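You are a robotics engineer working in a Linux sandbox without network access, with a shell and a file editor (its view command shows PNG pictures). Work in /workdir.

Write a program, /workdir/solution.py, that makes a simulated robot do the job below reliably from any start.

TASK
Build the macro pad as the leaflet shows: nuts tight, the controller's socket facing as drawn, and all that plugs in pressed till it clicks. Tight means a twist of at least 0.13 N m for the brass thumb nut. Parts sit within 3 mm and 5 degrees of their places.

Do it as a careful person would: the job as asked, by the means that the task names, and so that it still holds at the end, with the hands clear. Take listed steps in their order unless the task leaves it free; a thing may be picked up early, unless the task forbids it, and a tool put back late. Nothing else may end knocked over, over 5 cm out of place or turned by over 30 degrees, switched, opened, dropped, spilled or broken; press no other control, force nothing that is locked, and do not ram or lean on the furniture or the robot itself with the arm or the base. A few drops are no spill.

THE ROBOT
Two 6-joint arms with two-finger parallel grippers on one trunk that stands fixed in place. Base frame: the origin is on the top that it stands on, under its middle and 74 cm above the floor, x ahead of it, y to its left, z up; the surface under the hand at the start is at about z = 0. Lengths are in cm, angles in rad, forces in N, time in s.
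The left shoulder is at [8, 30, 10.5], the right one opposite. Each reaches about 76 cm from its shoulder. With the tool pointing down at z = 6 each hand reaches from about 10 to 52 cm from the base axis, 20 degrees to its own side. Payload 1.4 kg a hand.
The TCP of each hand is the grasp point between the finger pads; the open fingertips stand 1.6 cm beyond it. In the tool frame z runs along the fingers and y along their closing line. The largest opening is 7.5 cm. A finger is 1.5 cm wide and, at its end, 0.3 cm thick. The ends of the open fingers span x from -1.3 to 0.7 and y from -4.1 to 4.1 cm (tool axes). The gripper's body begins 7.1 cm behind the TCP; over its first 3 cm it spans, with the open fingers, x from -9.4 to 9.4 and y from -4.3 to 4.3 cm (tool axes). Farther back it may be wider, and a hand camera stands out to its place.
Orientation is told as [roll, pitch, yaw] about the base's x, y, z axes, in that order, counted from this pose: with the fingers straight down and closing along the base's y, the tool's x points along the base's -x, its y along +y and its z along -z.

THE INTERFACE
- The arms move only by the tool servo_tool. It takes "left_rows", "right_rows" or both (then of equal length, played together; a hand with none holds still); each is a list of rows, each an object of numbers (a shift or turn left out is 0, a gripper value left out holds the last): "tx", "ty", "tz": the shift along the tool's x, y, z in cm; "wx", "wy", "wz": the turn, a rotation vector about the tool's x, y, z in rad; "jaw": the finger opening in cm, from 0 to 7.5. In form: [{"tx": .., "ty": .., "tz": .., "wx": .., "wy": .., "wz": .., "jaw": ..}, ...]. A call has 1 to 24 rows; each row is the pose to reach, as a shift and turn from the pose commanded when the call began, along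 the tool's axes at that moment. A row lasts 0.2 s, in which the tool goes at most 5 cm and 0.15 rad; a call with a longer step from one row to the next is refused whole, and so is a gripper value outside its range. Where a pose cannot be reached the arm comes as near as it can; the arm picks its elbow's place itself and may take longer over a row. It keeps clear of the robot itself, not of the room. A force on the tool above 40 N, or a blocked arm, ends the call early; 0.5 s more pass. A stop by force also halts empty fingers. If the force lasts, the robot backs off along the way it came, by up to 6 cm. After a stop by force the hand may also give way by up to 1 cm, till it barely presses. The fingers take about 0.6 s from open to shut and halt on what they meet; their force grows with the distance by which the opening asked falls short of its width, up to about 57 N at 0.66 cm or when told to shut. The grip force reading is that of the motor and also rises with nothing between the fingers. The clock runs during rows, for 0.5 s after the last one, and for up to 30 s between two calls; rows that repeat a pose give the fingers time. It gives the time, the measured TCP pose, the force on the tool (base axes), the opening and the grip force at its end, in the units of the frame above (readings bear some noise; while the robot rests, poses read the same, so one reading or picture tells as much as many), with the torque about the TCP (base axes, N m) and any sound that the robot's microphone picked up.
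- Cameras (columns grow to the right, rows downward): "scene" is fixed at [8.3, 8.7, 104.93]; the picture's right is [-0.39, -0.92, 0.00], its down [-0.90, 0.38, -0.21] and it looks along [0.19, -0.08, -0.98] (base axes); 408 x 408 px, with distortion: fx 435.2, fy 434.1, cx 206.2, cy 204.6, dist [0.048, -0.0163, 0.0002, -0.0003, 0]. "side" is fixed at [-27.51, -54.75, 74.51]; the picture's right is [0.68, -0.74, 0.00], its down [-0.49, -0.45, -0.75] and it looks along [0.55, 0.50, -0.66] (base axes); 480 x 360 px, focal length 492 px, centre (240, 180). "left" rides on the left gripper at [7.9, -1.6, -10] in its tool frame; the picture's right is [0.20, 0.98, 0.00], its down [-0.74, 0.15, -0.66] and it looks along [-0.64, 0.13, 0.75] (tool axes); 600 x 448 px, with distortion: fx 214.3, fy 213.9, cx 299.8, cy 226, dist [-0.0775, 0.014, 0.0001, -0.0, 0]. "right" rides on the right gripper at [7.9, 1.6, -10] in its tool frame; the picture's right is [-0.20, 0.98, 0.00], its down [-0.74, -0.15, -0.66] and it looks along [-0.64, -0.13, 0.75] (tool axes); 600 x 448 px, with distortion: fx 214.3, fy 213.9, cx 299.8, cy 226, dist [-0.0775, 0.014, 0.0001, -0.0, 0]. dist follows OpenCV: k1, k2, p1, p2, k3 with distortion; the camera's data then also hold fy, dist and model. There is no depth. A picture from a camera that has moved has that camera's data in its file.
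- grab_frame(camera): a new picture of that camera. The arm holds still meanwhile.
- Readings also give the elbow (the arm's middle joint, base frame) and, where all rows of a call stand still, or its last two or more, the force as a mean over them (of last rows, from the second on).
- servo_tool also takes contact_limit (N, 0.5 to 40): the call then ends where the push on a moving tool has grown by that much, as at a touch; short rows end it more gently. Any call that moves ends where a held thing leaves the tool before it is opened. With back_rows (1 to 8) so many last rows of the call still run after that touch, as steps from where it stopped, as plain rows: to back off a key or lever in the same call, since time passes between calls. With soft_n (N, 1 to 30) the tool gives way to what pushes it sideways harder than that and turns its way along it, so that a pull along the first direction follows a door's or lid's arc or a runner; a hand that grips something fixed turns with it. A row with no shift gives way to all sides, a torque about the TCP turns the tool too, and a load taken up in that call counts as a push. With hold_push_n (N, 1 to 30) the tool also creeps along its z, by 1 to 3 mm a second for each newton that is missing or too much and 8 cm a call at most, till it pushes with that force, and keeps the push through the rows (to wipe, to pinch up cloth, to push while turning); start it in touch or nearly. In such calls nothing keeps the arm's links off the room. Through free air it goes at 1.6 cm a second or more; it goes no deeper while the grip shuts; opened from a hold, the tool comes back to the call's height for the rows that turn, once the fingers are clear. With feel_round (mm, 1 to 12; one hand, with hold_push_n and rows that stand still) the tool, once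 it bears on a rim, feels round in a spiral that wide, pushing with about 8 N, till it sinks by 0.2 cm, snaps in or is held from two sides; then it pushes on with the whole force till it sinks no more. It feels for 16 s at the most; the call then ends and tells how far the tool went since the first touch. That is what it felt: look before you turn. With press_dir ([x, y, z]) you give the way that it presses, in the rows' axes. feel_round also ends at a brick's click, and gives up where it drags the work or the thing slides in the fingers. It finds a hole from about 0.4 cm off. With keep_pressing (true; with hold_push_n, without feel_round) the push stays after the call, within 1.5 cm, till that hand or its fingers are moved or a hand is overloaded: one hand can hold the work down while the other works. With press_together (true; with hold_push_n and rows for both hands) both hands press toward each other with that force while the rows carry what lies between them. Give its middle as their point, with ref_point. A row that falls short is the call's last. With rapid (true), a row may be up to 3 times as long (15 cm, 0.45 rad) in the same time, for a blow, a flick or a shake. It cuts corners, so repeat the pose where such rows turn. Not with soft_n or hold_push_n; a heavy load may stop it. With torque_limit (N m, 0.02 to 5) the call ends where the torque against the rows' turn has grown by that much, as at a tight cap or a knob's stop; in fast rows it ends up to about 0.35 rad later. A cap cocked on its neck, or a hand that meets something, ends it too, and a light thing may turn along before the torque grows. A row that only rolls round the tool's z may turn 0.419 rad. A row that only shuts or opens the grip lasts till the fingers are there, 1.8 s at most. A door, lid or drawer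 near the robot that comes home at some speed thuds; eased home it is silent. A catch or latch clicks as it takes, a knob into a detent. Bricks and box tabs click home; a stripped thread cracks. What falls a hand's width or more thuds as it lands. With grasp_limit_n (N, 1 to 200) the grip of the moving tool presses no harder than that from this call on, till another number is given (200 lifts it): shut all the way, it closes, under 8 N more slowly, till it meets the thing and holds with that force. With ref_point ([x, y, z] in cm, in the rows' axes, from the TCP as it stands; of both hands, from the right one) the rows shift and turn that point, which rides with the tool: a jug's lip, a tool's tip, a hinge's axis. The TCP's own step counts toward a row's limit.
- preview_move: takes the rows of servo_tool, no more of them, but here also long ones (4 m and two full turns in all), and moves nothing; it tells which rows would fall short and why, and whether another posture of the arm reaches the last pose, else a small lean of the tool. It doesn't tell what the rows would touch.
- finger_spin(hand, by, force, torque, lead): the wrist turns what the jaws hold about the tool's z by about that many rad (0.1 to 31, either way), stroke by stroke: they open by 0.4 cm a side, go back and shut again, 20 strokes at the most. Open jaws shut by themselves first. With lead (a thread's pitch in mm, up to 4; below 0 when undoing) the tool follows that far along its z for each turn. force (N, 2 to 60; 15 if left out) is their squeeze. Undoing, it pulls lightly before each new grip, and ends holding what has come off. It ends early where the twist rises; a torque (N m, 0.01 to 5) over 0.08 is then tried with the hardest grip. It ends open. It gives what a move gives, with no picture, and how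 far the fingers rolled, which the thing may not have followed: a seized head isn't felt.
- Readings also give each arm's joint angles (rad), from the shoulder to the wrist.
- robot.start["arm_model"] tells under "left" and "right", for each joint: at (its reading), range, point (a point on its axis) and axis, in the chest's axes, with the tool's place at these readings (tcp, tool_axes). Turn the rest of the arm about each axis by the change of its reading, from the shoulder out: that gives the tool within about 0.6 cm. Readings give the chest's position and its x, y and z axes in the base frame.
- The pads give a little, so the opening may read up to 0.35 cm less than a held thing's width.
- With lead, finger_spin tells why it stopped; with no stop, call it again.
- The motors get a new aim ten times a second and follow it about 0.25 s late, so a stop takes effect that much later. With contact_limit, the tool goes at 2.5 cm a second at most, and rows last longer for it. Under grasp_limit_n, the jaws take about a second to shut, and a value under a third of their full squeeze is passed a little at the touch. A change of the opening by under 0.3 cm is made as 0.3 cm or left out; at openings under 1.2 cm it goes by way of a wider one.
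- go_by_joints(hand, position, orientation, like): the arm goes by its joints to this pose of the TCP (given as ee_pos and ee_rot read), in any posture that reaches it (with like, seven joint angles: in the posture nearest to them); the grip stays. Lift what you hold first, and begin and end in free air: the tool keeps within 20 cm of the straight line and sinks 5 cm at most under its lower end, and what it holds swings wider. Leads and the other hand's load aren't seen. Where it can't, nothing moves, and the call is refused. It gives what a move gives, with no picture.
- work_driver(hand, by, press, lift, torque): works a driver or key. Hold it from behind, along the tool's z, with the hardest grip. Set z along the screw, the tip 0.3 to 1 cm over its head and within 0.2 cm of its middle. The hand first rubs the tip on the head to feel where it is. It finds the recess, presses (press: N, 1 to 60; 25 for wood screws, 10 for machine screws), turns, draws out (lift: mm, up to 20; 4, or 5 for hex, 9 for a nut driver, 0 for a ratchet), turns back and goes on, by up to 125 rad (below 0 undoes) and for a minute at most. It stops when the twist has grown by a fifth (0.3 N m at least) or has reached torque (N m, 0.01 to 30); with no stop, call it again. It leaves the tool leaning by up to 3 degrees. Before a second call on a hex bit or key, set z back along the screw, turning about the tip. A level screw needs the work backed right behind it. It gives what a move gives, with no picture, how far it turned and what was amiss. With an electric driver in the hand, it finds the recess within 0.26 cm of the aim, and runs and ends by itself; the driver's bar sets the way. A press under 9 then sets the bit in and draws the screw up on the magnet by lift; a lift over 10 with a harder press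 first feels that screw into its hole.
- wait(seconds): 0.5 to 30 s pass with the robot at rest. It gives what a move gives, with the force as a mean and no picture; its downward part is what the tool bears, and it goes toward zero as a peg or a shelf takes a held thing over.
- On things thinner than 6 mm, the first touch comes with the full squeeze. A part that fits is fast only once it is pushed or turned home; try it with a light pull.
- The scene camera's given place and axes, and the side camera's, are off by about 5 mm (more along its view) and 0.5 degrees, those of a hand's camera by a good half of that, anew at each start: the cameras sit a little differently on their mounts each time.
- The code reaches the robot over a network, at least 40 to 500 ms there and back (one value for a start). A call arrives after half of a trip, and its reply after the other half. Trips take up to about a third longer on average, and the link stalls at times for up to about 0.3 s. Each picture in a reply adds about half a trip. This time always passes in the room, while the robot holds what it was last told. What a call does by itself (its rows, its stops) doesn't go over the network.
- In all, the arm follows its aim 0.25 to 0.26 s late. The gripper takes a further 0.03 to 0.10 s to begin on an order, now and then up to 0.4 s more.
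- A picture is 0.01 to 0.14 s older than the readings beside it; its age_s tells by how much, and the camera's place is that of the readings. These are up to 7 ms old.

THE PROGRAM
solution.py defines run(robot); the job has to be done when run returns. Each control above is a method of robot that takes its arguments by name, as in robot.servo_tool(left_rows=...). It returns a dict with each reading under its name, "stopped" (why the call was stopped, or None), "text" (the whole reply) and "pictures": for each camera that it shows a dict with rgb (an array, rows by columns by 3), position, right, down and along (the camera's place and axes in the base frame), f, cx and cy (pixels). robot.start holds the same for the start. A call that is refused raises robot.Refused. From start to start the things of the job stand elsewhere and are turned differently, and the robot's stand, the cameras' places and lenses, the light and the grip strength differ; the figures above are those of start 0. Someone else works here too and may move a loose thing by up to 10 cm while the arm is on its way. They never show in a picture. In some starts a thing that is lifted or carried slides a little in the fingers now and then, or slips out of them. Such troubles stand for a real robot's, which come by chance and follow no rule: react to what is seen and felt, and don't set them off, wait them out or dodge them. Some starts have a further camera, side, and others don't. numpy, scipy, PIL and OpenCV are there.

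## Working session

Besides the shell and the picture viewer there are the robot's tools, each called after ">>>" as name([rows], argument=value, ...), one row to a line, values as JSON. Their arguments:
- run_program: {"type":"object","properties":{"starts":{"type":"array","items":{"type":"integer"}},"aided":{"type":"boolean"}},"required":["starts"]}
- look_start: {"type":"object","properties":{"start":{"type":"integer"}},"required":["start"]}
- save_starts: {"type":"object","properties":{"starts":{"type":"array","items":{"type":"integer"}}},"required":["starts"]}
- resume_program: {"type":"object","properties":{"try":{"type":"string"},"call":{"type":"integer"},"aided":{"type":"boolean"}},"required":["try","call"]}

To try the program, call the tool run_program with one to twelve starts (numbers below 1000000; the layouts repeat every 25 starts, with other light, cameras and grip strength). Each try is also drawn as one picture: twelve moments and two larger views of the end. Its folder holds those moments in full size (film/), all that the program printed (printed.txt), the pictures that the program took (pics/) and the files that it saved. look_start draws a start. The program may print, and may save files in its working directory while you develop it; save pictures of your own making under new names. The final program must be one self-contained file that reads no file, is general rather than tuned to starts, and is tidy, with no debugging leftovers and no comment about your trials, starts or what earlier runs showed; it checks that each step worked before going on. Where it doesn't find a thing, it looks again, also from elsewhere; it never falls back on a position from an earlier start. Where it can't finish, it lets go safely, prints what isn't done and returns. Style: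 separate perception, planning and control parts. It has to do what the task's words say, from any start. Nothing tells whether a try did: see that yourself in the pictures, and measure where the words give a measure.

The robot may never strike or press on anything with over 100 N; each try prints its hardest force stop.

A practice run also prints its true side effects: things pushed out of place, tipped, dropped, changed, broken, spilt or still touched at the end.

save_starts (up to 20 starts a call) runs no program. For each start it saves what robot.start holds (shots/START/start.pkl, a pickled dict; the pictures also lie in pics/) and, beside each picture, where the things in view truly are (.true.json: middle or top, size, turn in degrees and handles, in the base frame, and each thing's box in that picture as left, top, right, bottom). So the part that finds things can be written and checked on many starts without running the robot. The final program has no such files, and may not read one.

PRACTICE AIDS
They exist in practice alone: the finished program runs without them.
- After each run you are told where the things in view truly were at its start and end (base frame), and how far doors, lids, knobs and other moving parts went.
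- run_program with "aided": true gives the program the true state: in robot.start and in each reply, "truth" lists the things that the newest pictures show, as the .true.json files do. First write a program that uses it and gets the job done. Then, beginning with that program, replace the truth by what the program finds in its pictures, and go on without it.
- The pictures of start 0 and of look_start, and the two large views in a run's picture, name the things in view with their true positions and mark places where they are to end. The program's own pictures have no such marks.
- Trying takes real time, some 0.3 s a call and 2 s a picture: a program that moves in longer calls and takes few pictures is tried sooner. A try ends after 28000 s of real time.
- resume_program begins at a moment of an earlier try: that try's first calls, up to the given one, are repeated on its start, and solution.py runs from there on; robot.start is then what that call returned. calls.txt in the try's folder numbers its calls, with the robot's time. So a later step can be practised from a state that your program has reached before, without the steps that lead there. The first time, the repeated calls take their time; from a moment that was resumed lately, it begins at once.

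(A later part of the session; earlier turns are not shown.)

```bash
cd /workdir; cat src/30_view.py src/32_plates.py
```

```text
# ================================================================ perception: pictures

TABLE_RGB = np.array([95.0, 105.0, 115.0])      # every picture is balanced to give the table this colour

ROUND = np.linspace(0, 2 * math.pi, 16, endpoint=False)

# A finger, as corners of slices across it: x from, x to, thickness, z.
WIDE_OPEN, FINGERTIP = 7.5, 1.56
FINGER_SLICES = ((-0.55, 0.61, 0.28, FINGERTIP), (-2.53, 0.69, 0.65, -0.9), (-6.2, 0.8, 2.6, -5.3), (-7.0, 0.8, 2.6, -7.0))


def finger_corners(opening, side):
    return np.array([(x, side * (opening / 2 + y), z) for far, near, thick, z in FINGER_SLICES
                     for x in (far, near) for y in (0, thick)])


def box_corners(xs, ys, zs):
    return np.array([(x, y, z) for x in xs for y in ys for z in zs], float)


class Lens:
    def __init__(self, picture):
        self.focal = np.array([picture["f"], picture.get("fy", picture["f"])])
        self.middle = np.array([picture["cx"], picture["cy"]])
        self.bend = np.array(picture.get("dist", [0.0] * 5))[:2]
        self.height, self.width = picture["rgb"].shape[:2]

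    def _stretch(self, flat):
        square = np.minimum((flat * flat).sum(-1, keepdims=True), 4.0)
        return 1 + self.bend[0] * square + self.bend[1] * square ** 2

    def project(self, points):
        """Pixels of points in the camera's frame; what lies behind it lands far outside."""
        flat = points[..., :2] / np.maximum(points[..., 2:], 1e-2)
        return flat * self._stretch(flat) * self.focal + self.middle

    def rays(self, pixels):
        bent = (np.asarray(pixels, float) - self.middle) / self.focal
        flat = bent
        for _ in range(8):
            flat = bent / self._stretch(flat)
        return np.concatenate([flat, np.ones_like(flat[..., :1])], -1)


def sample(image, pixels, method=cv2.INTER_LINEAR, border=cv2.BORDER_REPLICATE):
    """The image's values at pixels of any array shape."""
    grid = np.clip(pixels, -1e4, 1e4).astype(np.float32)
    shape = grid.shape[:-1]
    if grid.ndim != 3:
        grid = grid.reshape(-1, 1, 2)
    return cv2.remap(image, grid, None, method, borderMode=border).reshape(shape + image.shape[2:])


def tones(rgb):
    """Brightness, warmth (red over blue) and greenness, as logarithms; the table's are all 0."""
    r, g, b = np.moveaxis(np.log((rgb + 10) / (TABLE_RGB + 10).astype(np.float32)), -1, 0)
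    return np.stack([(r + g + b) / 3, r - b, g - (r + b) / 2], -1)


def fill_hull(image, pixels, value):
    if len(pixels) > 2:
        corners = np.round(np.clip(pixels, -2000, 2000) * 8).astype(np.int32)
        cv2.fillConvexPoly(image, cv2.convexHull(corners), value, shift=3)


def beside_gripper(lens, body, opening):
    """The pixels of a hand's camera that its own gripper leaves free."""
    to_camera = inverse(body.camera_in_hand())
    solids = [box_corners((-8, -0.1), (-4.7, 4.7), (-6.9, -9.5)), box_corners((-8, -1), (-4, 4), (-9, -15))]
    for side in (-1, 1):
        corners = finger_corners(opening, side)
        solids += [corners[i:i + 8] for i in (0, 4, 8)]
    free = np.ones((lens.height, lens.width), np.uint8)
    for corners in solids:
        fill_hull(free, lens.project(carry(to_camera, corners)), 0)
    return free


class View:
    """A picture of a hand's camera, with the arm's state when it was taken."""

    def __init__(self, picture, body, reading, opening, robot_balls=(), last_table=TABLE_RGB):
        self.body, self.reading, self.opening = body, reading, opening
        self.lens = Lens(picture)
        self.raw = picture["rgb"]
        self.robot_balls = robot_balls
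        self.update()
        self.mask_robot()
        self.table = self._table_colour(last_table)

    def update(self):
        """Takes up the arm's latest calibration."""
        self.hand = self.body.hand(self.reading)
        self.camera = self.hand @ self.body.camera_in_hand()

    def mask_robot(self):
        self.free = beside_gripper(self.lens, self.body, self.opening)
        self.forget()
        for ball in self.robot_balls:
            middle = carry(inverse(self.camera), ball[:3])
            if middle[2] > 0.3 * ball[3] and norm(middle) > 1.2 * ball[3]:
                first = unit(cross(middle, [1.0, 0.1, 0]))
                second = unit(cross(middle, first))
                rim = middle + ball[3] * (np.outer(np.cos(ROUND), first) + np.outer(np.sin(ROUND), second))
                fill_hull(self.free, self.lens.project(rim[rim[:, 2] > 0.5]), 0)

    def mask_solid(self, corners):
        """Leaves out what a convex thing hides."""
        fill_hull(self.free, self.project(corners), 0)
        self.forget("clearance")

    def _table_colour(self, last):
        small = cv2.resize(self.raw, None, fx=0.25, fy=0.25, interpolation=cv2.INTER_AREA).astype(float) + 1
        rgb = small[cv2.resize(self.free, small.shape[1::-1], interpolation=cv2.INTER_NEAREST) > 0]
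        blue = np.log(rgb[:, 2] / rgb[:, 0])
        green = np.log(rgb[:, 1]) - np.log(rgb[:, 0] * rgb[:, 2]) / 2
        like = (blue > 0.07) & (blue < 0.42) & (np.abs(green - 0.01) < 0.07) & (rgb[:, 1] > 45)
        if like.mean() < 0.08:
            return last
        counts, bins = np.histogram(blue[like], np.arange(0.07, 0.43, 0.01))
        usual = bins[np.convolve(counts, np.ones(5), "same").argmax()] + 0.005
        return np.median(rgb[like & (np.abs(blue - usual) < 0.03)], 0)

    def rgb(self):
        return cv2.GaussianBlur(self.raw.astype(np.float32), (0, 0), 0.7) * (TABLE_RGB / self.table).astype(np.float32)

    def tones(self):
        return tones(cv2.GaussianBlur(self.rgb, (0, 0), 0.7))

    def clearance(self):
        """Each pixel's distance from the gripper and from the picture's border."""
        framed = cv2.copyMakeBorder(self.free, 1, 1, 1, 1, cv2.BORDER_CONSTANT, value=0)
        return cv2.distanceTransform(framed, cv2.DIST_L2, 3)[1:-1, 1:-1]

    def bare(self):
        """The pixels that show bare table."""
        return cv2.erode((table_like(self.tones) & (self.clearance > 3)).astype(np.uint8), np.ones((2, 2)))

    def forget(self, *names):
        """Frees the working copies of the picture; they are made again when needed."""
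        for name in names or ("rgb", "tones", "clearance"):
            self.__dict__.pop(name, None)

    def project(self, points):
        return self.lens.project(carry(inverse(self.camera), points))

    def shows(self, pixels, margin=2.0):
        return sample(self.clearance, pixels, cv2.INTER_NEAREST, cv2.BORDER_CONSTANT) > margin

    def on_plane(self, pixels, height):
        """Where the rays through these pixels meet a level plane; far away if they do not."""
        rays, eye = self.lens.rays(pixels) @ self.camera[:3, :3].T, self.camera[:3, 3]
        return eye + rays * (height - eye[2]) / np.minimum(rays[..., 2:], -1e-3)

    def sharpness(self, points):
        return level_sharpness(self.lens, self.camera, points)


def finger_rims(opening):
    """Points along the outlines of both fingertips as the hand's camera sees them, and the outlines' directions."""
    points, ways = [], []
    for side in (-1, 1):
        corners = finger_corners(opening, side)[[7, 3, 2, 0, 4]]
        for start, end, count in zip(corners, corners[1:], (8, 3, 3, 8)):
            points += [start + share * (end - start) for share in np.linspace(0.2, 0.8, count)]
            ways += [side * (end - start)] * count
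    return np.array(points), np.array(ways)


def camera_shift(views):
    """How far a hand's camera is from its stated place, judged by where its views show the fingertips."""
    grey = np.median([view.rgb.mean(-1) for view in views], 0).astype(np.float32)
    points, ways = finger_rims(views[0].opening)
    shift = np.zeros(3)

    def seen(local):
        return views[0].lens.project(carry(inverse(views[0].body.mount), local - shift))

    for reach in (9, 7, 4, 2, 2):
        pixels, offsets = seen(points), np.arange(-reach, reach + 0.1, 0.25)
        along = unit(seen(points + 0.01 * ways) - pixels)
        across = np.c_[-along[:, 1], along[:, 0]]
        profiles = sample(grey, pixels[:, None] + across[:, None] * offsets[:, None], cv2.INTER_CUBIC)
        gaps = offsets[np.gradient(profiles, axis=1).argmax(1)]
        effect = np.stack([((seen(points - 1e-3 * axis) - pixels) * across).sum(1) / 1e-3 for axis in np.eye(3)], 1)
        step = np.zeros(3)
        for _ in range(5):
            weighed = effect.T / ((reach / 6) ** 2 + (gaps - effect @ step) ** 2)
            step = np.linalg.solve(weighed @ effect + np.eye(3) / 0.3 ** 2, weighed @ gaps - shift / 0.3 ** 2)
        shift = shift + step
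    return shift


def level_sharpness(lens, camera, points):
    """Pixels per cm with which a camera sees a level surface at these points."""
    local = carry(inverse(camera), points)
    return lens.focal[0] * np.sqrt(np.abs(camera[2, 3] - points[..., 2]) / np.maximum(local[..., 2], 1.0) ** 3)


def table_like(tone):
    """Bare table, shadows included."""
    light, warm, green = np.moveaxis(tone, -1, 0)
    return (np.abs(warm) < 0.085) & (np.abs(green) < 0.055) & (light > -0.6) & (light < 0.4)


class Grid:
    """Cells over the table; rows run along x, columns along y."""

    def __init__(self, step, xs=(-8, 64), ys=(-100, 50)):
        self.step, self.corner = step, np.array([xs[0], ys[0]], float)
        self.x, self.y = np.meshgrid(np.arange(*xs, step), np.arange(*ys, step), indexing="ij")
        self.shape = self.x.shape

    def points(self, height):
        return np.stack([self.x, self.y, np.full(self.shape, float(height))], -1)

    def pixels(self, points):
        return ((np.asarray(points)[..., :2] - self.corner) / self.step)[..., ::-1]

    def place(self, pixels):
        return np.asarray(pixels, float)[..., ::-1] * self.step + self.corner


def mosaic(views, grid, height):
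    """The views' colours on a level plane, each cell from the view that shows it best, and how well."""
    points = grid.points(height)
    rgb, best = np.zeros(grid.shape + (3,), np.float32), np.zeros(grid.shape, np.float32)
    for view in views:
        pixels = view.project(points)
        worth = view.sharpness(points) * view.shows(pixels, 4)
        worth *= (view.camera[2, 3] - height) / np.linalg.norm(points - view.camera[:3, 3], axis=-1)
        better = worth > best
        rgb[better], best[better] = sample(view.rgb, pixels)[better], worth[better]
    return rgb, best


# ================================================================ perception: plates

TONE_BLUR = np.array([0.12, 0.04, 0.04], np.float32)
EDGE_MIX = np.array([[0.33, 0.33, 0.33], [1.0, 0, -0.85], [-0.6, 1.1, -0.5]], np.float32).T


def likeness(tone, *shades):
    """How well tones match any of these shades, from 0 to 1."""
    ranges = [np.array(SHADES[shade], np.float32).T for shade in shades]
    beyond = [np.maximum(np.maximum(low - tone, tone - high), 0) / TONE_BLUR for low, high in ranges]
    return np.exp(-0.5 * np.min([(far * far).sum(-1) for far in beyond], 0))


def steps_along(profiles, width):
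    """At each place of the profiles, the mean over the samples before it less that over those after it."""
    kernel = np.r_[np.ones(width), 0, -np.ones(width)].astype(np.float32) / width
    return cv2.filter2D(profiles, -1, kernel[None], borderType=cv2.BORDER_REPLICATE)


def trace_rims(view, thing, frame, reach):
    """Looks for a thing's rims within reach (pixels) of where its pose puts them.

    Gives, for the samples that the view shows: how the pose moves each across its rim, how far it
    is from the rim in the picture, that distance's spread (infinite where no rim is seen).
    """
    to_camera = inverse(view.camera) @ frame

    def seen(local):
        return view.lens.project(carry(to_camera, local))

    points, across, flank, vague = thing.outline(seen, reach >= 4)
    pixels = seen(points)
    keep = view.shows(pixels, 3) if len(points) else np.zeros(0, bool)
    if keep.sum() < 4:
        return np.zeros((0, 6)), np.zeros(0), np.zeros(0)
    points, pixels, across, flank, vague = (values[keep] for values in (points, pixels, across, flank, vague))

    pitch = 0.5 if reach < 4 else 1.0
    offsets = np.arange(-math.ceil(reach / pitch) - 4, math.ceil(reach / pitch) + 5) * pitch
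    line = pixels[:, None] + across[:, None] * offsets[:, None]
    rgb = sample(view.rgb, line)
    step = steps_along(likeness(tones(rgb), *thing.shades), 4)
    if reach < 4:
        slope = np.linalg.norm(steps_along(rgb @ EDGE_MIX, 1), axis=-1)
        worth = slope * np.clip(cv2.dilate(step, np.ones((1, 5))) / 0.3, 0, 1) / 3.0
    else:
        worth = step * 3.0 * np.exp(-0.5 * (offsets / reach) ** 2)
    worth = worth * view.shows(line, 2)
    rows, best = np.arange(len(worth)), worth[:, 4:-4].argmax(1) + 4
    before, peak, after = (worth[rows, best + i] for i in (-1, 0, 1))
    found = (peak > 1.0) & (peak >= before) & (peak >= after)
    gaps = offsets[best] + pitch * 0.5 * (before - after) / np.minimum(before - 2 * peak + after, -1e-6)
    spreads = (0.3 + 1.0 / np.maximum(peak, 1.0) + 1.2 * flank) if reach < 4 else reach / 4 + flank / 2
    moves = np.stack([((seen(points + 1e-3 * axis) - pixels) * across).sum(1) / 1e-3 for axis in np.eye(3)], 1)
    return np.hstack([moves, np.cross(points, moves)]), np.where(found, gaps, 0), np.where(found, spreads * vague, np.inf)


def rim_equations(effect, gaps, spreads, prior_firm, prior_pull):
    """Normal equations of the rim samples, with those that disagree with the rest weighed down."""
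    step = np.zeros(6)
    for _ in range(4):
        weights = 1 / (spreads ** 2 + (gaps - effect @ step) ** 2)
        weights *= 1 / (1 + ((gaps - effect @ step) / (3 * spreads)) ** 2)
        firm, pull = effect.T @ (effect * weights[:, None]), -effect.T @ (weights * gaps)
        step = -np.linalg.solve(firm + prior_firm, pull + prior_pull)
    agreeing = np.isfinite(spreads) & (np.abs(gaps - effect @ step) < 2 * spreads)
    return firm, pull, step, agreeing


def fit_rims(views, thing, start, spread, reaches):
    """A thing's pose near a guess; the last normal equations; how many samples agree, and of how many."""
    frame, prior = start, np.diag(np.asarray(spread, float) ** -2)
    for reach in reaches:
        traces = [trace_rims(view, thing, frame, reach) for view in views]
        effect, gaps, spreads = (np.concatenate(part) for part in zip(*traces))
        firm, pull, step, agreeing = rim_equations(effect, gaps, spreads, prior, prior @ twist_of(inverse(start) @ frame))
        frame = frame @ twisted(step)
    return frame, firm, pull + firm @ step, int(agreeing.sum()), len(agreeing)


class Sighting:
    """What one view tells about a plate's pose relative to its camera."""

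    def __init__(self, view, plate, guess, spread, reaches=(6, 3, 2, 2)):
        self.view = view
        self.frame, firm, pull, self.agreeing, self.shown = fit_rims([view], plate, guess, spread, reaches)
        self.relative = inverse(view.camera) @ self.frame
        into_plate = adjoint(inverse(self.frame) @ view.hand)
        noise = into_plate @ np.diag(VIEW_NOISE ** 2) @ into_plate.T
        loosen = np.linalg.inv(np.eye(6) + firm @ noise)
        self.firm, self.pull = loosen @ firm, loosen @ pull

    @property
    def good(self):
        return self.agreeing >= 30 and self.agreeing > 0.45 * self.shown

    def linearised(self, frame):
        gap = twist_of(inverse(self.view.camera @ self.relative) @ frame)
        weight = 1 / (1 + gap @ self.firm @ gap / 12)
        return weight * self.firm, weight * (self.firm @ gap + self.pull)


def match_plate(plate, grid, evidence):
    """The level poses (x, y, yaw) at which a plate best covers the evidence for it, with their scores."""
    span = np.arange(-28, 29) * grid.step
    x, y = np.meshgrid(span, span, indexing="ij")
    best, turns = np.full(grid.shape, -9.0, np.float32), np.zeros(grid.shape)
    for yaw in np.arange(0, math.pi if plate.two_way else 2 * math.pi, math.pi / 36):
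        u, v = x * math.cos(yaw) + y * math.sin(yaw), y * math.cos(yaw) - x * math.sin(yaw)
        top = plate.covers(u, v)
        beside = ~top & (np.abs(u) < HALF_LENGTH + 1.0) & (np.abs(v) < HALF_WIDTH + 1.0)
        kernel = top / top.sum() - 0.8 * beside / beside.sum()
        score = cv2.filter2D(evidence, -1, kernel.astype(np.float32), borderType=cv2.BORDER_CONSTANT)
        turns[score > best] = yaw
        best = np.maximum(best, score)
    peaks = np.argwhere((best == cv2.dilate(best, np.ones((13, 13)))) & (best > 0.2))
    found = [(float(best[i, j]), (grid.x[i, j], grid.y[i, j], turns[i, j])) for i, j in peaks]
    return sorted(found, reverse=True)


def best_views(views, frame, count):
    """The views that show most of a plate, and most sharply."""
    marks = carry(frame, [(u, v, 0) for u in (-10, -5, 0, 5, 10) for v in (-2.8, 2.8)])
    worth = [(np.minimum(view.sharpness(marks), 12) * view.shows(view.project(marks), 4)).sum() for view in views]
    return [views[i] for i in np.argsort(worth)[::-1][:count] if worth[i] > 20]


def lift_plate(views, plate, place):
    """A plate's full pose from its level pose in a mosaic, and the share of its rims that is seen."""
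    height = plate.thickness + (0 if plate is BASE else STICK_TOP)
    level = flat_pose(place[0], place[1], height, place[2])
    views, fits = best_views(views, level, 5), []
    leans = [(0, 0)] if plate is BASE else [(0, 0), (0.25, 0), (-0.25, 0), (0, 0.08), (0, -0.08)]
    spread = [2, 2, 0.2, 0.03, 0.02, 0.2] if plate is BASE else [2, 2, 0.7, 0.15, 0.08, 0.2]
    for lean in leans if views else ():
        frame, _, _, agreeing, shown = fit_rims(views, plate, level @ twisted([0, 0, 0, *lean, 0]), spread, (12, 10, 7, 5, 3, 3))
        fits.append((agreeing / max(shown, 60), frame))
        if fits[0][0] > 0.8:
            break
    return max(fits, key=lambda fit: fit[0], default=(0.0, level))


def find_plates(views, plates, allowed, taken):
    """For each plate that is found: its pose and the share of its rims that is seen."""
    grid = Grid(0.4, (-8, 60), (-92, 40))
    rgb, worth = mosaic(views, grid, 1.2)
    tone, found = tones(rgb), {}
    for plate in plates:
        evidence = (likeness(tone, *plate.shades) * (worth > 1) * allowed(grid.x, grid.y)).astype(np.float32)
        matches = match_plate(plate, grid, evidence)
        fits = [lift_plate(views, plate, place) + (score,) for score, place in matches[:3] if score > 0.5 * matches[0][0]]
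        others = list(taken) + [frame for frame, _ in found.values()]
        fits = [fit for fit in fits if not any(same_place(fit[1], other) for other in others)]
        if fits:
            share, frame, _ = max(fits, key=lambda fit: fit[0] + 0.5 * fit[2])
            found[plate] = frame, share
    return found


def same_place(first, second):
    gap = twist_of(inverse(first) @ second)
    return norm(gap[:2]) < 1.5 and abs(wrapped(yaw_of(first) - yaw_of(second), math.pi)) < 0.1 and abs(gap[2]) < 0.12
```

```bash
cd /workdir; cat src/34_atlas.py src/40_scene.py src/50_room.py
```

```text
# ================================================================ perception: the arms' errors

TIE_HEIGHT = 1.0
VIEW_NOISE = np.array([0.04] * 3 + [0.0025] * 3)      # what the arm's model leaves open in any one view


def tie_points(views):
    """Corners that two views both show: (view, other view, pixels in the one, pixels in the other)."""
    grid, half, reach = Grid(0.2, (-4, 50), (-90, 50)), 10, 18
    points, maps = grid.points(TIE_HEIGHT), []
    for view in views:
        pixels = view.project(points)
        clear = view.shows(pixels, 3) & (view.sharpness(points) > 3.5)
        flat = np.clip(sample(view.rgb, pixels), 0, 255).astype(np.uint8) * clear[..., None]
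        clear = cv2.erode(clear.astype(np.uint8), np.ones((2 * half + 1,) * 2), borderValue=0)
        strength = sum(cv2.cornerMinEigenVal(np.ascontiguousarray(flat[..., c]), 7) for c in range(3)) * clear
        peaks = np.argwhere((strength == cv2.dilate(strength, np.ones((15, 15)))) & (strength > 1.5e-3))
        maps.append((flat, clear, peaks))
        view.forget()
    ties = []
    for i, j in itertools.combinations(range(len(views)), 2):
        (flat, _, peaks), (other, clear, _), pairs = maps[i], maps[j], []
        for row, column in peaks[clear[tuple(peaks.T)] > 0]:
            top, left = max(row - half - reach, 0), max(column - half - reach, 0)
            patch = flat[row - half:row + half + 1, column - half:column + half + 1]
            score = cv2.matchTemplate(other[top:row + half + reach + 1, left:column + half + reach + 1],
                                      patch, cv2.TM_CCOEFF_NORMED)
            _, best, _, at = cv2.minMaxLoc(score)
            if best > 0.7 and cv2.circle(score, at, 6, -1, -1).max() < best - 0.08:
                pairs.append([(column, row), (left + at[0] + half, top + at[1] + half)])
        if pairs:
            places = np.insert(grid.place(pairs), 2, TIE_HEIGHT, -1)
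            ties.append((views[i], views[j], views[i].project(places[:, 0]), views[j].project(places[:, 1])))
    return ties


class Landmark:
    """A plate that stays where it is while views are taken of it."""

    def __init__(self, frame, rest_heights=()):
        self.frame, self.rest_heights, self.sightings = frame, rest_heights, []


class Atlas:
    """Finds the arms' errors, and the landmarks' poses with them, from what the views agree on."""

    def __init__(self, bodies):
        self.bodies, self.views, self.landmarks = bodies, [], []
        self.size = len(Body.SPREAD)

    def _span(self, view):
        first = self.bodies.index(view.body) * self.size
        return slice(first, first + self.size)

    def _step(self, curvature, slope):
        """Adds what is known of the errors beforehand, and moves them to where all agrees best."""
        count = len(self.bodies) * self.size
        firmness = np.tile(Body.SPREAD ** -2, len(self.bodies))
        curvature[np.arange(count), np.arange(count)] += firmness
        slope[:count] += firmness * np.concatenate([body.errors for body in self.bodies])
        for index, body in enumerate(self.bodies):      # straight ahead of an arm, its readings are out by millimetres only
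            span, ahead = slice(index * self.size, (index + 1) * self.size), np.r_[body.chain.foot + [34, 0], 12]
            effect = (adjoint(shifted(*-ahead)) @ body.error_twists(tool_pose(ahead)))[:3]
            curvature[span, span] += effect.T @ effect / 0.5 ** 2
            slope[span] += effect.T @ (body.hand(tool_pose(ahead))[:3, 3] - ahead) / 0.5 ** 2
        step = -np.linalg.solve(curvature, slope)
        for body, change in zip(self.bodies, step[:count].reshape(-1, self.size)):
            body.errors += change
        for view in self.views:
            view.update()
        return step[count:]

    def settle_ties(self, ties):
        """A first calibration, to a few millimetres."""
        count = len(self.bodies) * self.size
        for scale in (2.0, 1.2, 0.8, 0.5, 0.35, 0.25, 0.2):
            twists = {id(view): view.body.error_twists(view.reading) for view in self.views}
            curvature, slope = np.zeros((count, count)), np.zeros(count)
            for first, second, *pixels in ties:
                gap, parallax, effect = 0, 0, np.zeros((len(pixels[0]), 2, count))
                for view, seen, sign in zip((first, second), pixels, (1, -1)):
                    spot = view.on_plane(seen, TIE_HEIGHT)
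                    lean = (spot - view.camera[:3, 3])[:, :2] / (TIE_HEIGHT - view.camera[2, 3])
                    twist = twists[id(view)]
                    moved = twist[:3] + np.cross(twist[3:].T, spot[:, None]).transpose(0, 2, 1)
                    effect[:, :, self._span(view)] += sign * (moved[:, :2] - lean[:, :, None] * moved[:, 2:])
                    gap, parallax = gap + sign * spot[:, :2], parallax + sign * lean
                firm = np.linalg.inv(scale ** 2 * np.eye(2) + 0.6 ** 2 * parallax[:, :, None] * parallax[:, None])
                firm /= 1 + np.einsum("ni,nij,nj->n", gap, firm, gap)[:, None, None]
                curvature += np.einsum("nia,nib->ab", effect, firm @ effect, optimize=True)
                slope += np.einsum("nia,nij,nj->a", effect, firm, gap)
            self._step(curvature, slope)

    def settle(self, rounds=3):
        """The fine calibration, from the plates' outlines."""
        count = len(self.bodies) * self.size
        total = count + 6 * len(self.landmarks)
        twists = {id(view): view.body.error_twists(view.reading) for view in self.views}
        for _ in range(rounds):
            curvature, slope = np.zeros((total, total)), np.zeros(total)
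            for index, mark in enumerate(self.landmarks):
                own = slice(count + 6 * index, count + 6 * index + 6)
                into_mark = adjoint(inverse(mark.frame))
                for sighting in mark.sightings:
                    firm, pull = sighting.linearised(mark.frame)
                    span, effect = self._span(sighting.view), -into_mark @ twists[id(sighting.view)]
                    curvature[own, own] += firm
                    curvature[own, span] += firm @ effect
                    curvature[span, own] += effect.T @ firm
                    curvature[span, span] += effect.T @ firm @ effect
                    slope[own] += pull
                    slope[span] += effect.T @ pull
                firm, pull = resting(mark.frame, mark.rest_heights)
                curvature[own, own] += firm
                slope[own] += pull
            for mark, step in zip(self.landmarks, self._step(curvature, slope).reshape(-1, 6)):
                mark.frame = mark.frame @ twisted(step)


def resting(frame, heights):
    """Curvature and slope that draw a plate that is nearly level to the nearest height at which it can rest."""
    gap = np.zeros(6)
    spread = np.array([3.0, 3.0, 3.0, 0.5, 0.5, 0.5])
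    if len(heights) and tilt_of(frame) < 0.06:
        lean = frame[:3, :3].T @ UP
        gap[2:5] = min((frame[2, 3] - height for height in heights), key=abs), lean[1], -lean[0]
        spread[2:5] = 0.03, 0.004, 0.002
    firm = np.diag(1 / (spread ** 2 + gap ** 2))
    return firm, firm @ gap


# ================================================================ perception: the whole table

def table_end(views):
    """The y at which the table ends on the right, as far as it has been seen."""
    grid = Grid(1.0, (0, 48), (-110, -28))
    rgb, worth = mosaic(views, grid, 0.0)
    seen = worth > 0.8
    share = (table_like(tones(rgb)) & seen).sum(0) / np.maximum(seen.sum(0), 8)
    bare = np.convolve(share, np.ones(3) / 3, "same") < 0.15
    return float(grid.y[0, np.nonzero(bare[:-1])[0].max(initial=0)] + 2)


def plate_corners(plate, frame, margin=0.0):
    long, wide = HALF_LENGTH + margin, HALF_WIDTH + margin
    return carry(frame, box_corners((-long, long), (-wide, wide), (0, -plate.thickness)))


class Scene:
    """All that the views have told about the table."""

    def __init__(self, bodies):
        self.atlas = Atlas(bodies)
        self.views = self.atlas.views
        self.marks = {}              # plate: Landmark, for plates that lie open to view
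        self.table_end = -40.0       # y of the table's right edge; other furniture stands beyond it
        self.kit_end = 40.0          # y beyond which things belong to another job

    def in_kit(self, x, y):
        return (x > -3) & (y > self.table_end) & (y < self.kit_end)

    def calibrate(self):
        """Finds the arms' errors and the plates in the views of a first survey."""
        for body in self.atlas.bodies:
            body.mount = shifted(*camera_shift([view for view in self.views if view.body is body])) @ body.mount
        for view in self.views:
            view.update()
            view.mask_robot()
        self.atlas.settle_ties(tie_points(self.views))
        self.table_end = table_end(self.views)
        self.find((TOP_FRAME,), self.views)
        if TOP_FRAME in self.marks:
            self.kit_end = self.marks[TOP_FRAME].frame[1, 3] + 14
        self.find((SWITCH_PLATE, BOARD, SPACER, CORK, BASE), self.views)
        for _ in range(2):
            for plate, mark in self.marks.items():
                mark.sightings = []
                for view in best_views(self.views, mark.frame, 12):
                    self._sight(view, plate, 0.3)
            self.atlas.settle(4)
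        for view in self.views:
            view.forget()

    def find(self, plates, views):
        """Searches the views for these plates."""
        others = [mark.frame for plate, mark in self.marks.items() if plate not in plates]
        for plate, (frame, share) in find_plates(views, plates, lambda x, y: self.in_kit(x, y) & (x < 50), others).items():
            if share > 0.45:
                self.note(plate, frame, (plate.thickness,) if plate is BASE else (STICK_TOP + plate.thickness,))

    def note(self, plate, frame, rest_heights):
        self.marks[plate] = Landmark(frame, rest_heights)
        self.atlas.landmarks.append(self.marks[plate])

    def _sight(self, view, plate, spread):
        mark = self.marks[plate]
        sighting = Sighting(view, plate, mark.frame, spread * np.array([1, 1, 1, 0.1, 0.07, 0.07]))
        if sighting.good:
            mark.sightings.append(sighting)
        return sighting

    def add(self, view):
        """Takes in a new view; gives its sightings of the plates."""
        self.views.append(view)
        shown = [plate for plate, mark in self.marks.items() if best_views([view], mark.frame, 1)]
        sightings = {plate: self._sight(view, plate, 0.2) for plate in shown}
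        if any(sighting.good for sighting in sightings.values()):
            self.atlas.settle(1)
        for old in self.views[-8:-3]:
            old.forget()
        return sightings

    def vacant(self, points, views=None):
        """Whether some view sees bare table through each of these points."""
        seen = np.zeros(np.shape(points)[:-1], bool)
        for view in self.views if views is None else views:
            fresh = "bare" not in view.__dict__
            seen |= (sample(view.bare, view.project(points), cv2.INTER_NEAREST, cv2.BORDER_CONSTANT) > 0) \
                & (view.sharpness(points) > 4)
            if fresh and view not in self.views[-3:]:
                view.forget()
        return seen


# ================================================================ planning: ways through the air

# The trunk between the arms, as balls (x, y, z, radius).
MAST = np.array([(0, 0, 0, 6.2), (0, 0, 3.5, 6.2), (0, 0, 8, 4.8), (0, 0, 12, 3.8)]
                + [(-0.25 * (z - 12), 0, z, 3.4) for z in range(16, 50, 4)], float)
BENCH_GAP, BENCH_PIPE = 6.4, (3.7, 8.3, 1.1)      # beyond the table's right edge: a bench, and a pipe (gap, z, radius)
LEAFLET_SLOPE = 1.08
CRUISE = 8.6          # the grasp point's height between places
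NO_LOAD = np.zeros((0, 4))


def ball_gaps(first, second):
    return np.linalg.norm(first[:, None, :3] - second[:, :3], axis=-1) - first[:, None, 3] - second[:, 3]


def carry_balls(frame, balls):
    return np.c_[carry(frame, balls[:, :3]), balls[:, 3]]


def finger_balls(opening):
    slices = ((0, 0.2, 1.0, 0.6), (-0.7, 0.3, -0.5, 1.3), (-1.2, 0.6, -2.5, 1.7), (-3, 0.8, -4, 1.8),
              (-0.8, 1.0, -5.5, 1.7), (-4.6, 1.0, -5.7, 1.7))
    return np.array([(x, side * (opening / 2 + y), z, radius) for x, y, z, radius in slices for side in (-1, 1)])


class Room:
    """What the arms have to keep clear of, besides the things on the table."""

    def __init__(self, scene):
        self.scene = scene
        self.leaflets = [(47.0, -200.0, 200.0)]      # x of the foot, y from, y to

    def margin(self, balls):
        """The least gap between these balls and the furniture, the leaflets and the trunk."""
        x, y, z, radius = balls.T
        beyond = self.scene.table_end - y
        gaps = [BENCH_GAP - beyond - radius, np.hypot(BENCH_PIPE[0] - beyond, BENCH_PIPE[1] - z) - BENCH_PIPE[2] - radius,
                ball_gaps(balls, MAST)]
        for foot, low, high in self.leaflets:
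            front = (foot - x) * math.sin(LEAFLET_SLOPE) + z * math.cos(LEAFLET_SLOPE)
            beside = np.maximum(low - y, y - high)
            gaps.append(np.where((front > 0) & (beside > 0), np.hypot(front, beside), np.maximum(front, beside)) - radius)
        return min(gap.min() for gap in gaps)

    def clearance(self, body, hand, opening=WIDE_OPEN, load=NO_LOAD, others=NO_LOAD):
        """The least gap of an arm with its hand at this pose to the room, to itself and to other balls."""
        joints = body.posture(hand, 0.015)
        if joints is None:
            return -math.inf
        links, gripper = body.arm_balls(joints), body.hand_balls(joints)
        moving = np.vstack([gripper[:-2], carry_balls(hand, np.vstack([finger_balls(opening), load]))])
        whole = np.vstack([moving, gripper[-2:], links[11:]])
        return min(self.margin(whole), ball_gaps(moving, links[:10]).min(), ball_gaps(whole, others).min(initial=99) - 1.0)


def raised(body, hand, height):
    """The pose above another at this height; where the arm can't get there, as high as it can."""
    for level in np.arange(height, hand[2, 3], -1.0):
        higher = body.leaning(shifted(z=level - hand[2, 3]) @ hand, 0.2)
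        if higher is not None:
            return higher
    return hand


def sweep(body, start, end, inner=None):
    """Poses from one pose to another round the arm's foot, by way of an inner radius if one is given."""
    def polar(hand):
        away = hand[:2, 3] - body.chain.foot
        bearing = math.atan2(away[1], away[0])
        return np.array([norm(away), bearing, hand[2, 3], wrapped(hand_yaw(hand) - bearing)])

    marks = [polar(start), polar(end)]
    leans = [pose(rotation(-UP * hand_yaw(hand)) @ hand[:3, :3]) for hand in (start, end)]
    if inner is not None:
        marks[1:1] = [np.r_[inner, mark[1], max(mark[2], CRUISE), mark[3]] for mark in marks]
    legs = [max(math.hypot(b[0] - a[0], (b[1] - a[1]) * max(a[0], b[0]), b[2] - a[2]) / 4.0,
                abs(b[1] + b[3] - a[1] - a[3]) / 0.135, abs(b[3] - a[3]) / 0.2, 1e-3) for a, b in zip(marks, marks[1:])]
    count = math.ceil(max(sum(legs), norm(turn_vector(inverse(leans[0]) @ leans[1])) / 0.1))
    stations, path = np.cumsum([0] + legs) / sum(legs), []
    for share in np.arange(1, count) / count:
        reach, bearing, height, turn = (np.interp(share, stations, values) for values in np.array(marks).T)
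        spot = body.chain.foot + reach * np.array([math.cos(bearing), math.sin(bearing)])
        hand = flat_pose(*spot, height, bearing + turn) @ blend(*leans, share)
        leant = body.leaning(hand)
        path.append(hand if leant is None else leant)
    return path + [end]


def route(room, body, start, goal, opening=WIDE_OPEN, load=NO_LOAD, others=NO_LOAD):
    """Poses that lead up from the start, across and down to the goal; None if no way is clear."""
    def clear(hand):
        return room.clearance(body, hand, opening, load, others)

    def sag(hand):
        return CRUISE - 3.6 - carry(hand, load[:, :3])[:, 2].min(initial=99)

    first, last = raised(body, start, CRUISE), raised(body, goal, CRUISE)
    needed = min(2.0, max(clear(first), 0.0), clear(last)) - 0.4
    if needed < -0.4:
        return None
    ways = []
    for inner in (None, 30.0, 22.0):
        path = sweep(body, first, last, inner)
        lack = max(max(needed - clear(hand), sag(hand) - max(sag(first), sag(last), 0)) for hand in path)
        ways.append((lack, [first] + path + [goal]))
        if lack <= 0:
            break
    lack, path = min(ways, key=lambda way: way[0])
    return path if lack < 1.0 else None


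class Survey:
    """Chooses the places to look from, so that the table is seen twice and from many postures."""

    GOOD = 4.5      # pixels per cm

    def __init__(self, room):
        self.room, self.grid = room, Grid(2.0)
        self.points = self.grid.points(0.5)
        self.seen = np.zeros(self.grid.shape)
        self.candidates, self.rolls = {}, {"left": [], "right": []}

    def _cover(self, lens, camera, clear):
        pixels = lens.project(carry(inverse(camera), self.points))
        steep = camera[2, 3] / np.linalg.norm(self.points - camera[:3, 3], axis=-1)
        return clear(pixels) & (level_sharpness(lens, camera, self.points) * steep > self.GOOD)

    def add(self, view):
        self.rolls[view.body.side].append(view.body.joints(view.reading)[5])
        self.seen += self._cover(view.lens, view.camera, lambda pixels: view.shows(pixels, 12))

    def _prepare(self, body, lens):
        free = cv2.erode(beside_gripper(lens, body, WIDE_OPEN), np.ones((25, 25)), borderValue=0)
        found = []
        for reach, bearing, turn, pitch in itertools.product(
                (17, 25, 33, 39), np.radians(np.arange(-100, 101, 20)), (-1.7, -0.85, 0, 0.85, 1.7), (0.25, 0)):
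            spot = body.chain.foot + reach * np.array([math.cos(bearing), math.sin(bearing)])
            hand = tool_pose([*spot, 11.5], bearing + turn, pitch)
            joints = body.posture(hand, 0.06)
            if joints is not None:
                cover = self._cover(lens, hand @ body.camera_in_hand(),
                                    lambda pixels: sample(free, pixels, cv2.INTER_NEAREST, cv2.BORDER_CONSTANT) > 0)
                found.append((hand, joints, cover))
        return found

    def next_way(self, body, lens, start, others, wanted, least_gain):
        """The way to the pose that shows most of the wanted cells still unseen; None if none is worth it."""
        if body.side not in self.candidates:
            self.candidates[body.side] = self._prepare(body, lens)
        need = np.select([self.seen == 0, self.seen == 1], [1.0, 0.3]) * wanted
        need *= (self.grid.y > self.room.scene.table_end) & (np.hypot(self.grid.x, self.grid.y) > 7)
        options, here = self.candidates[body.side], body.chain.solve(start, stretch=True)
        gains = np.array([need[cover].sum() for _, _, cover in options])
        effort = np.array([1 + 0.12 * np.abs(joints - here).max()
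                           + 0.3 * (np.abs(self.rolls[body.side] - joints[5]) < 0.6).sum() for _, joints, _ in options])
        for index in np.argsort(-gains / effort):
            hand = options[index][0]
            if gains[index] >= least_gain and self.room.clearance(body, hand, others=others) > 3.5:
                way = route(self.room, body, start, hand, others=others)
                if way is not None:
                    del options[index]
                    return way
        return None
```

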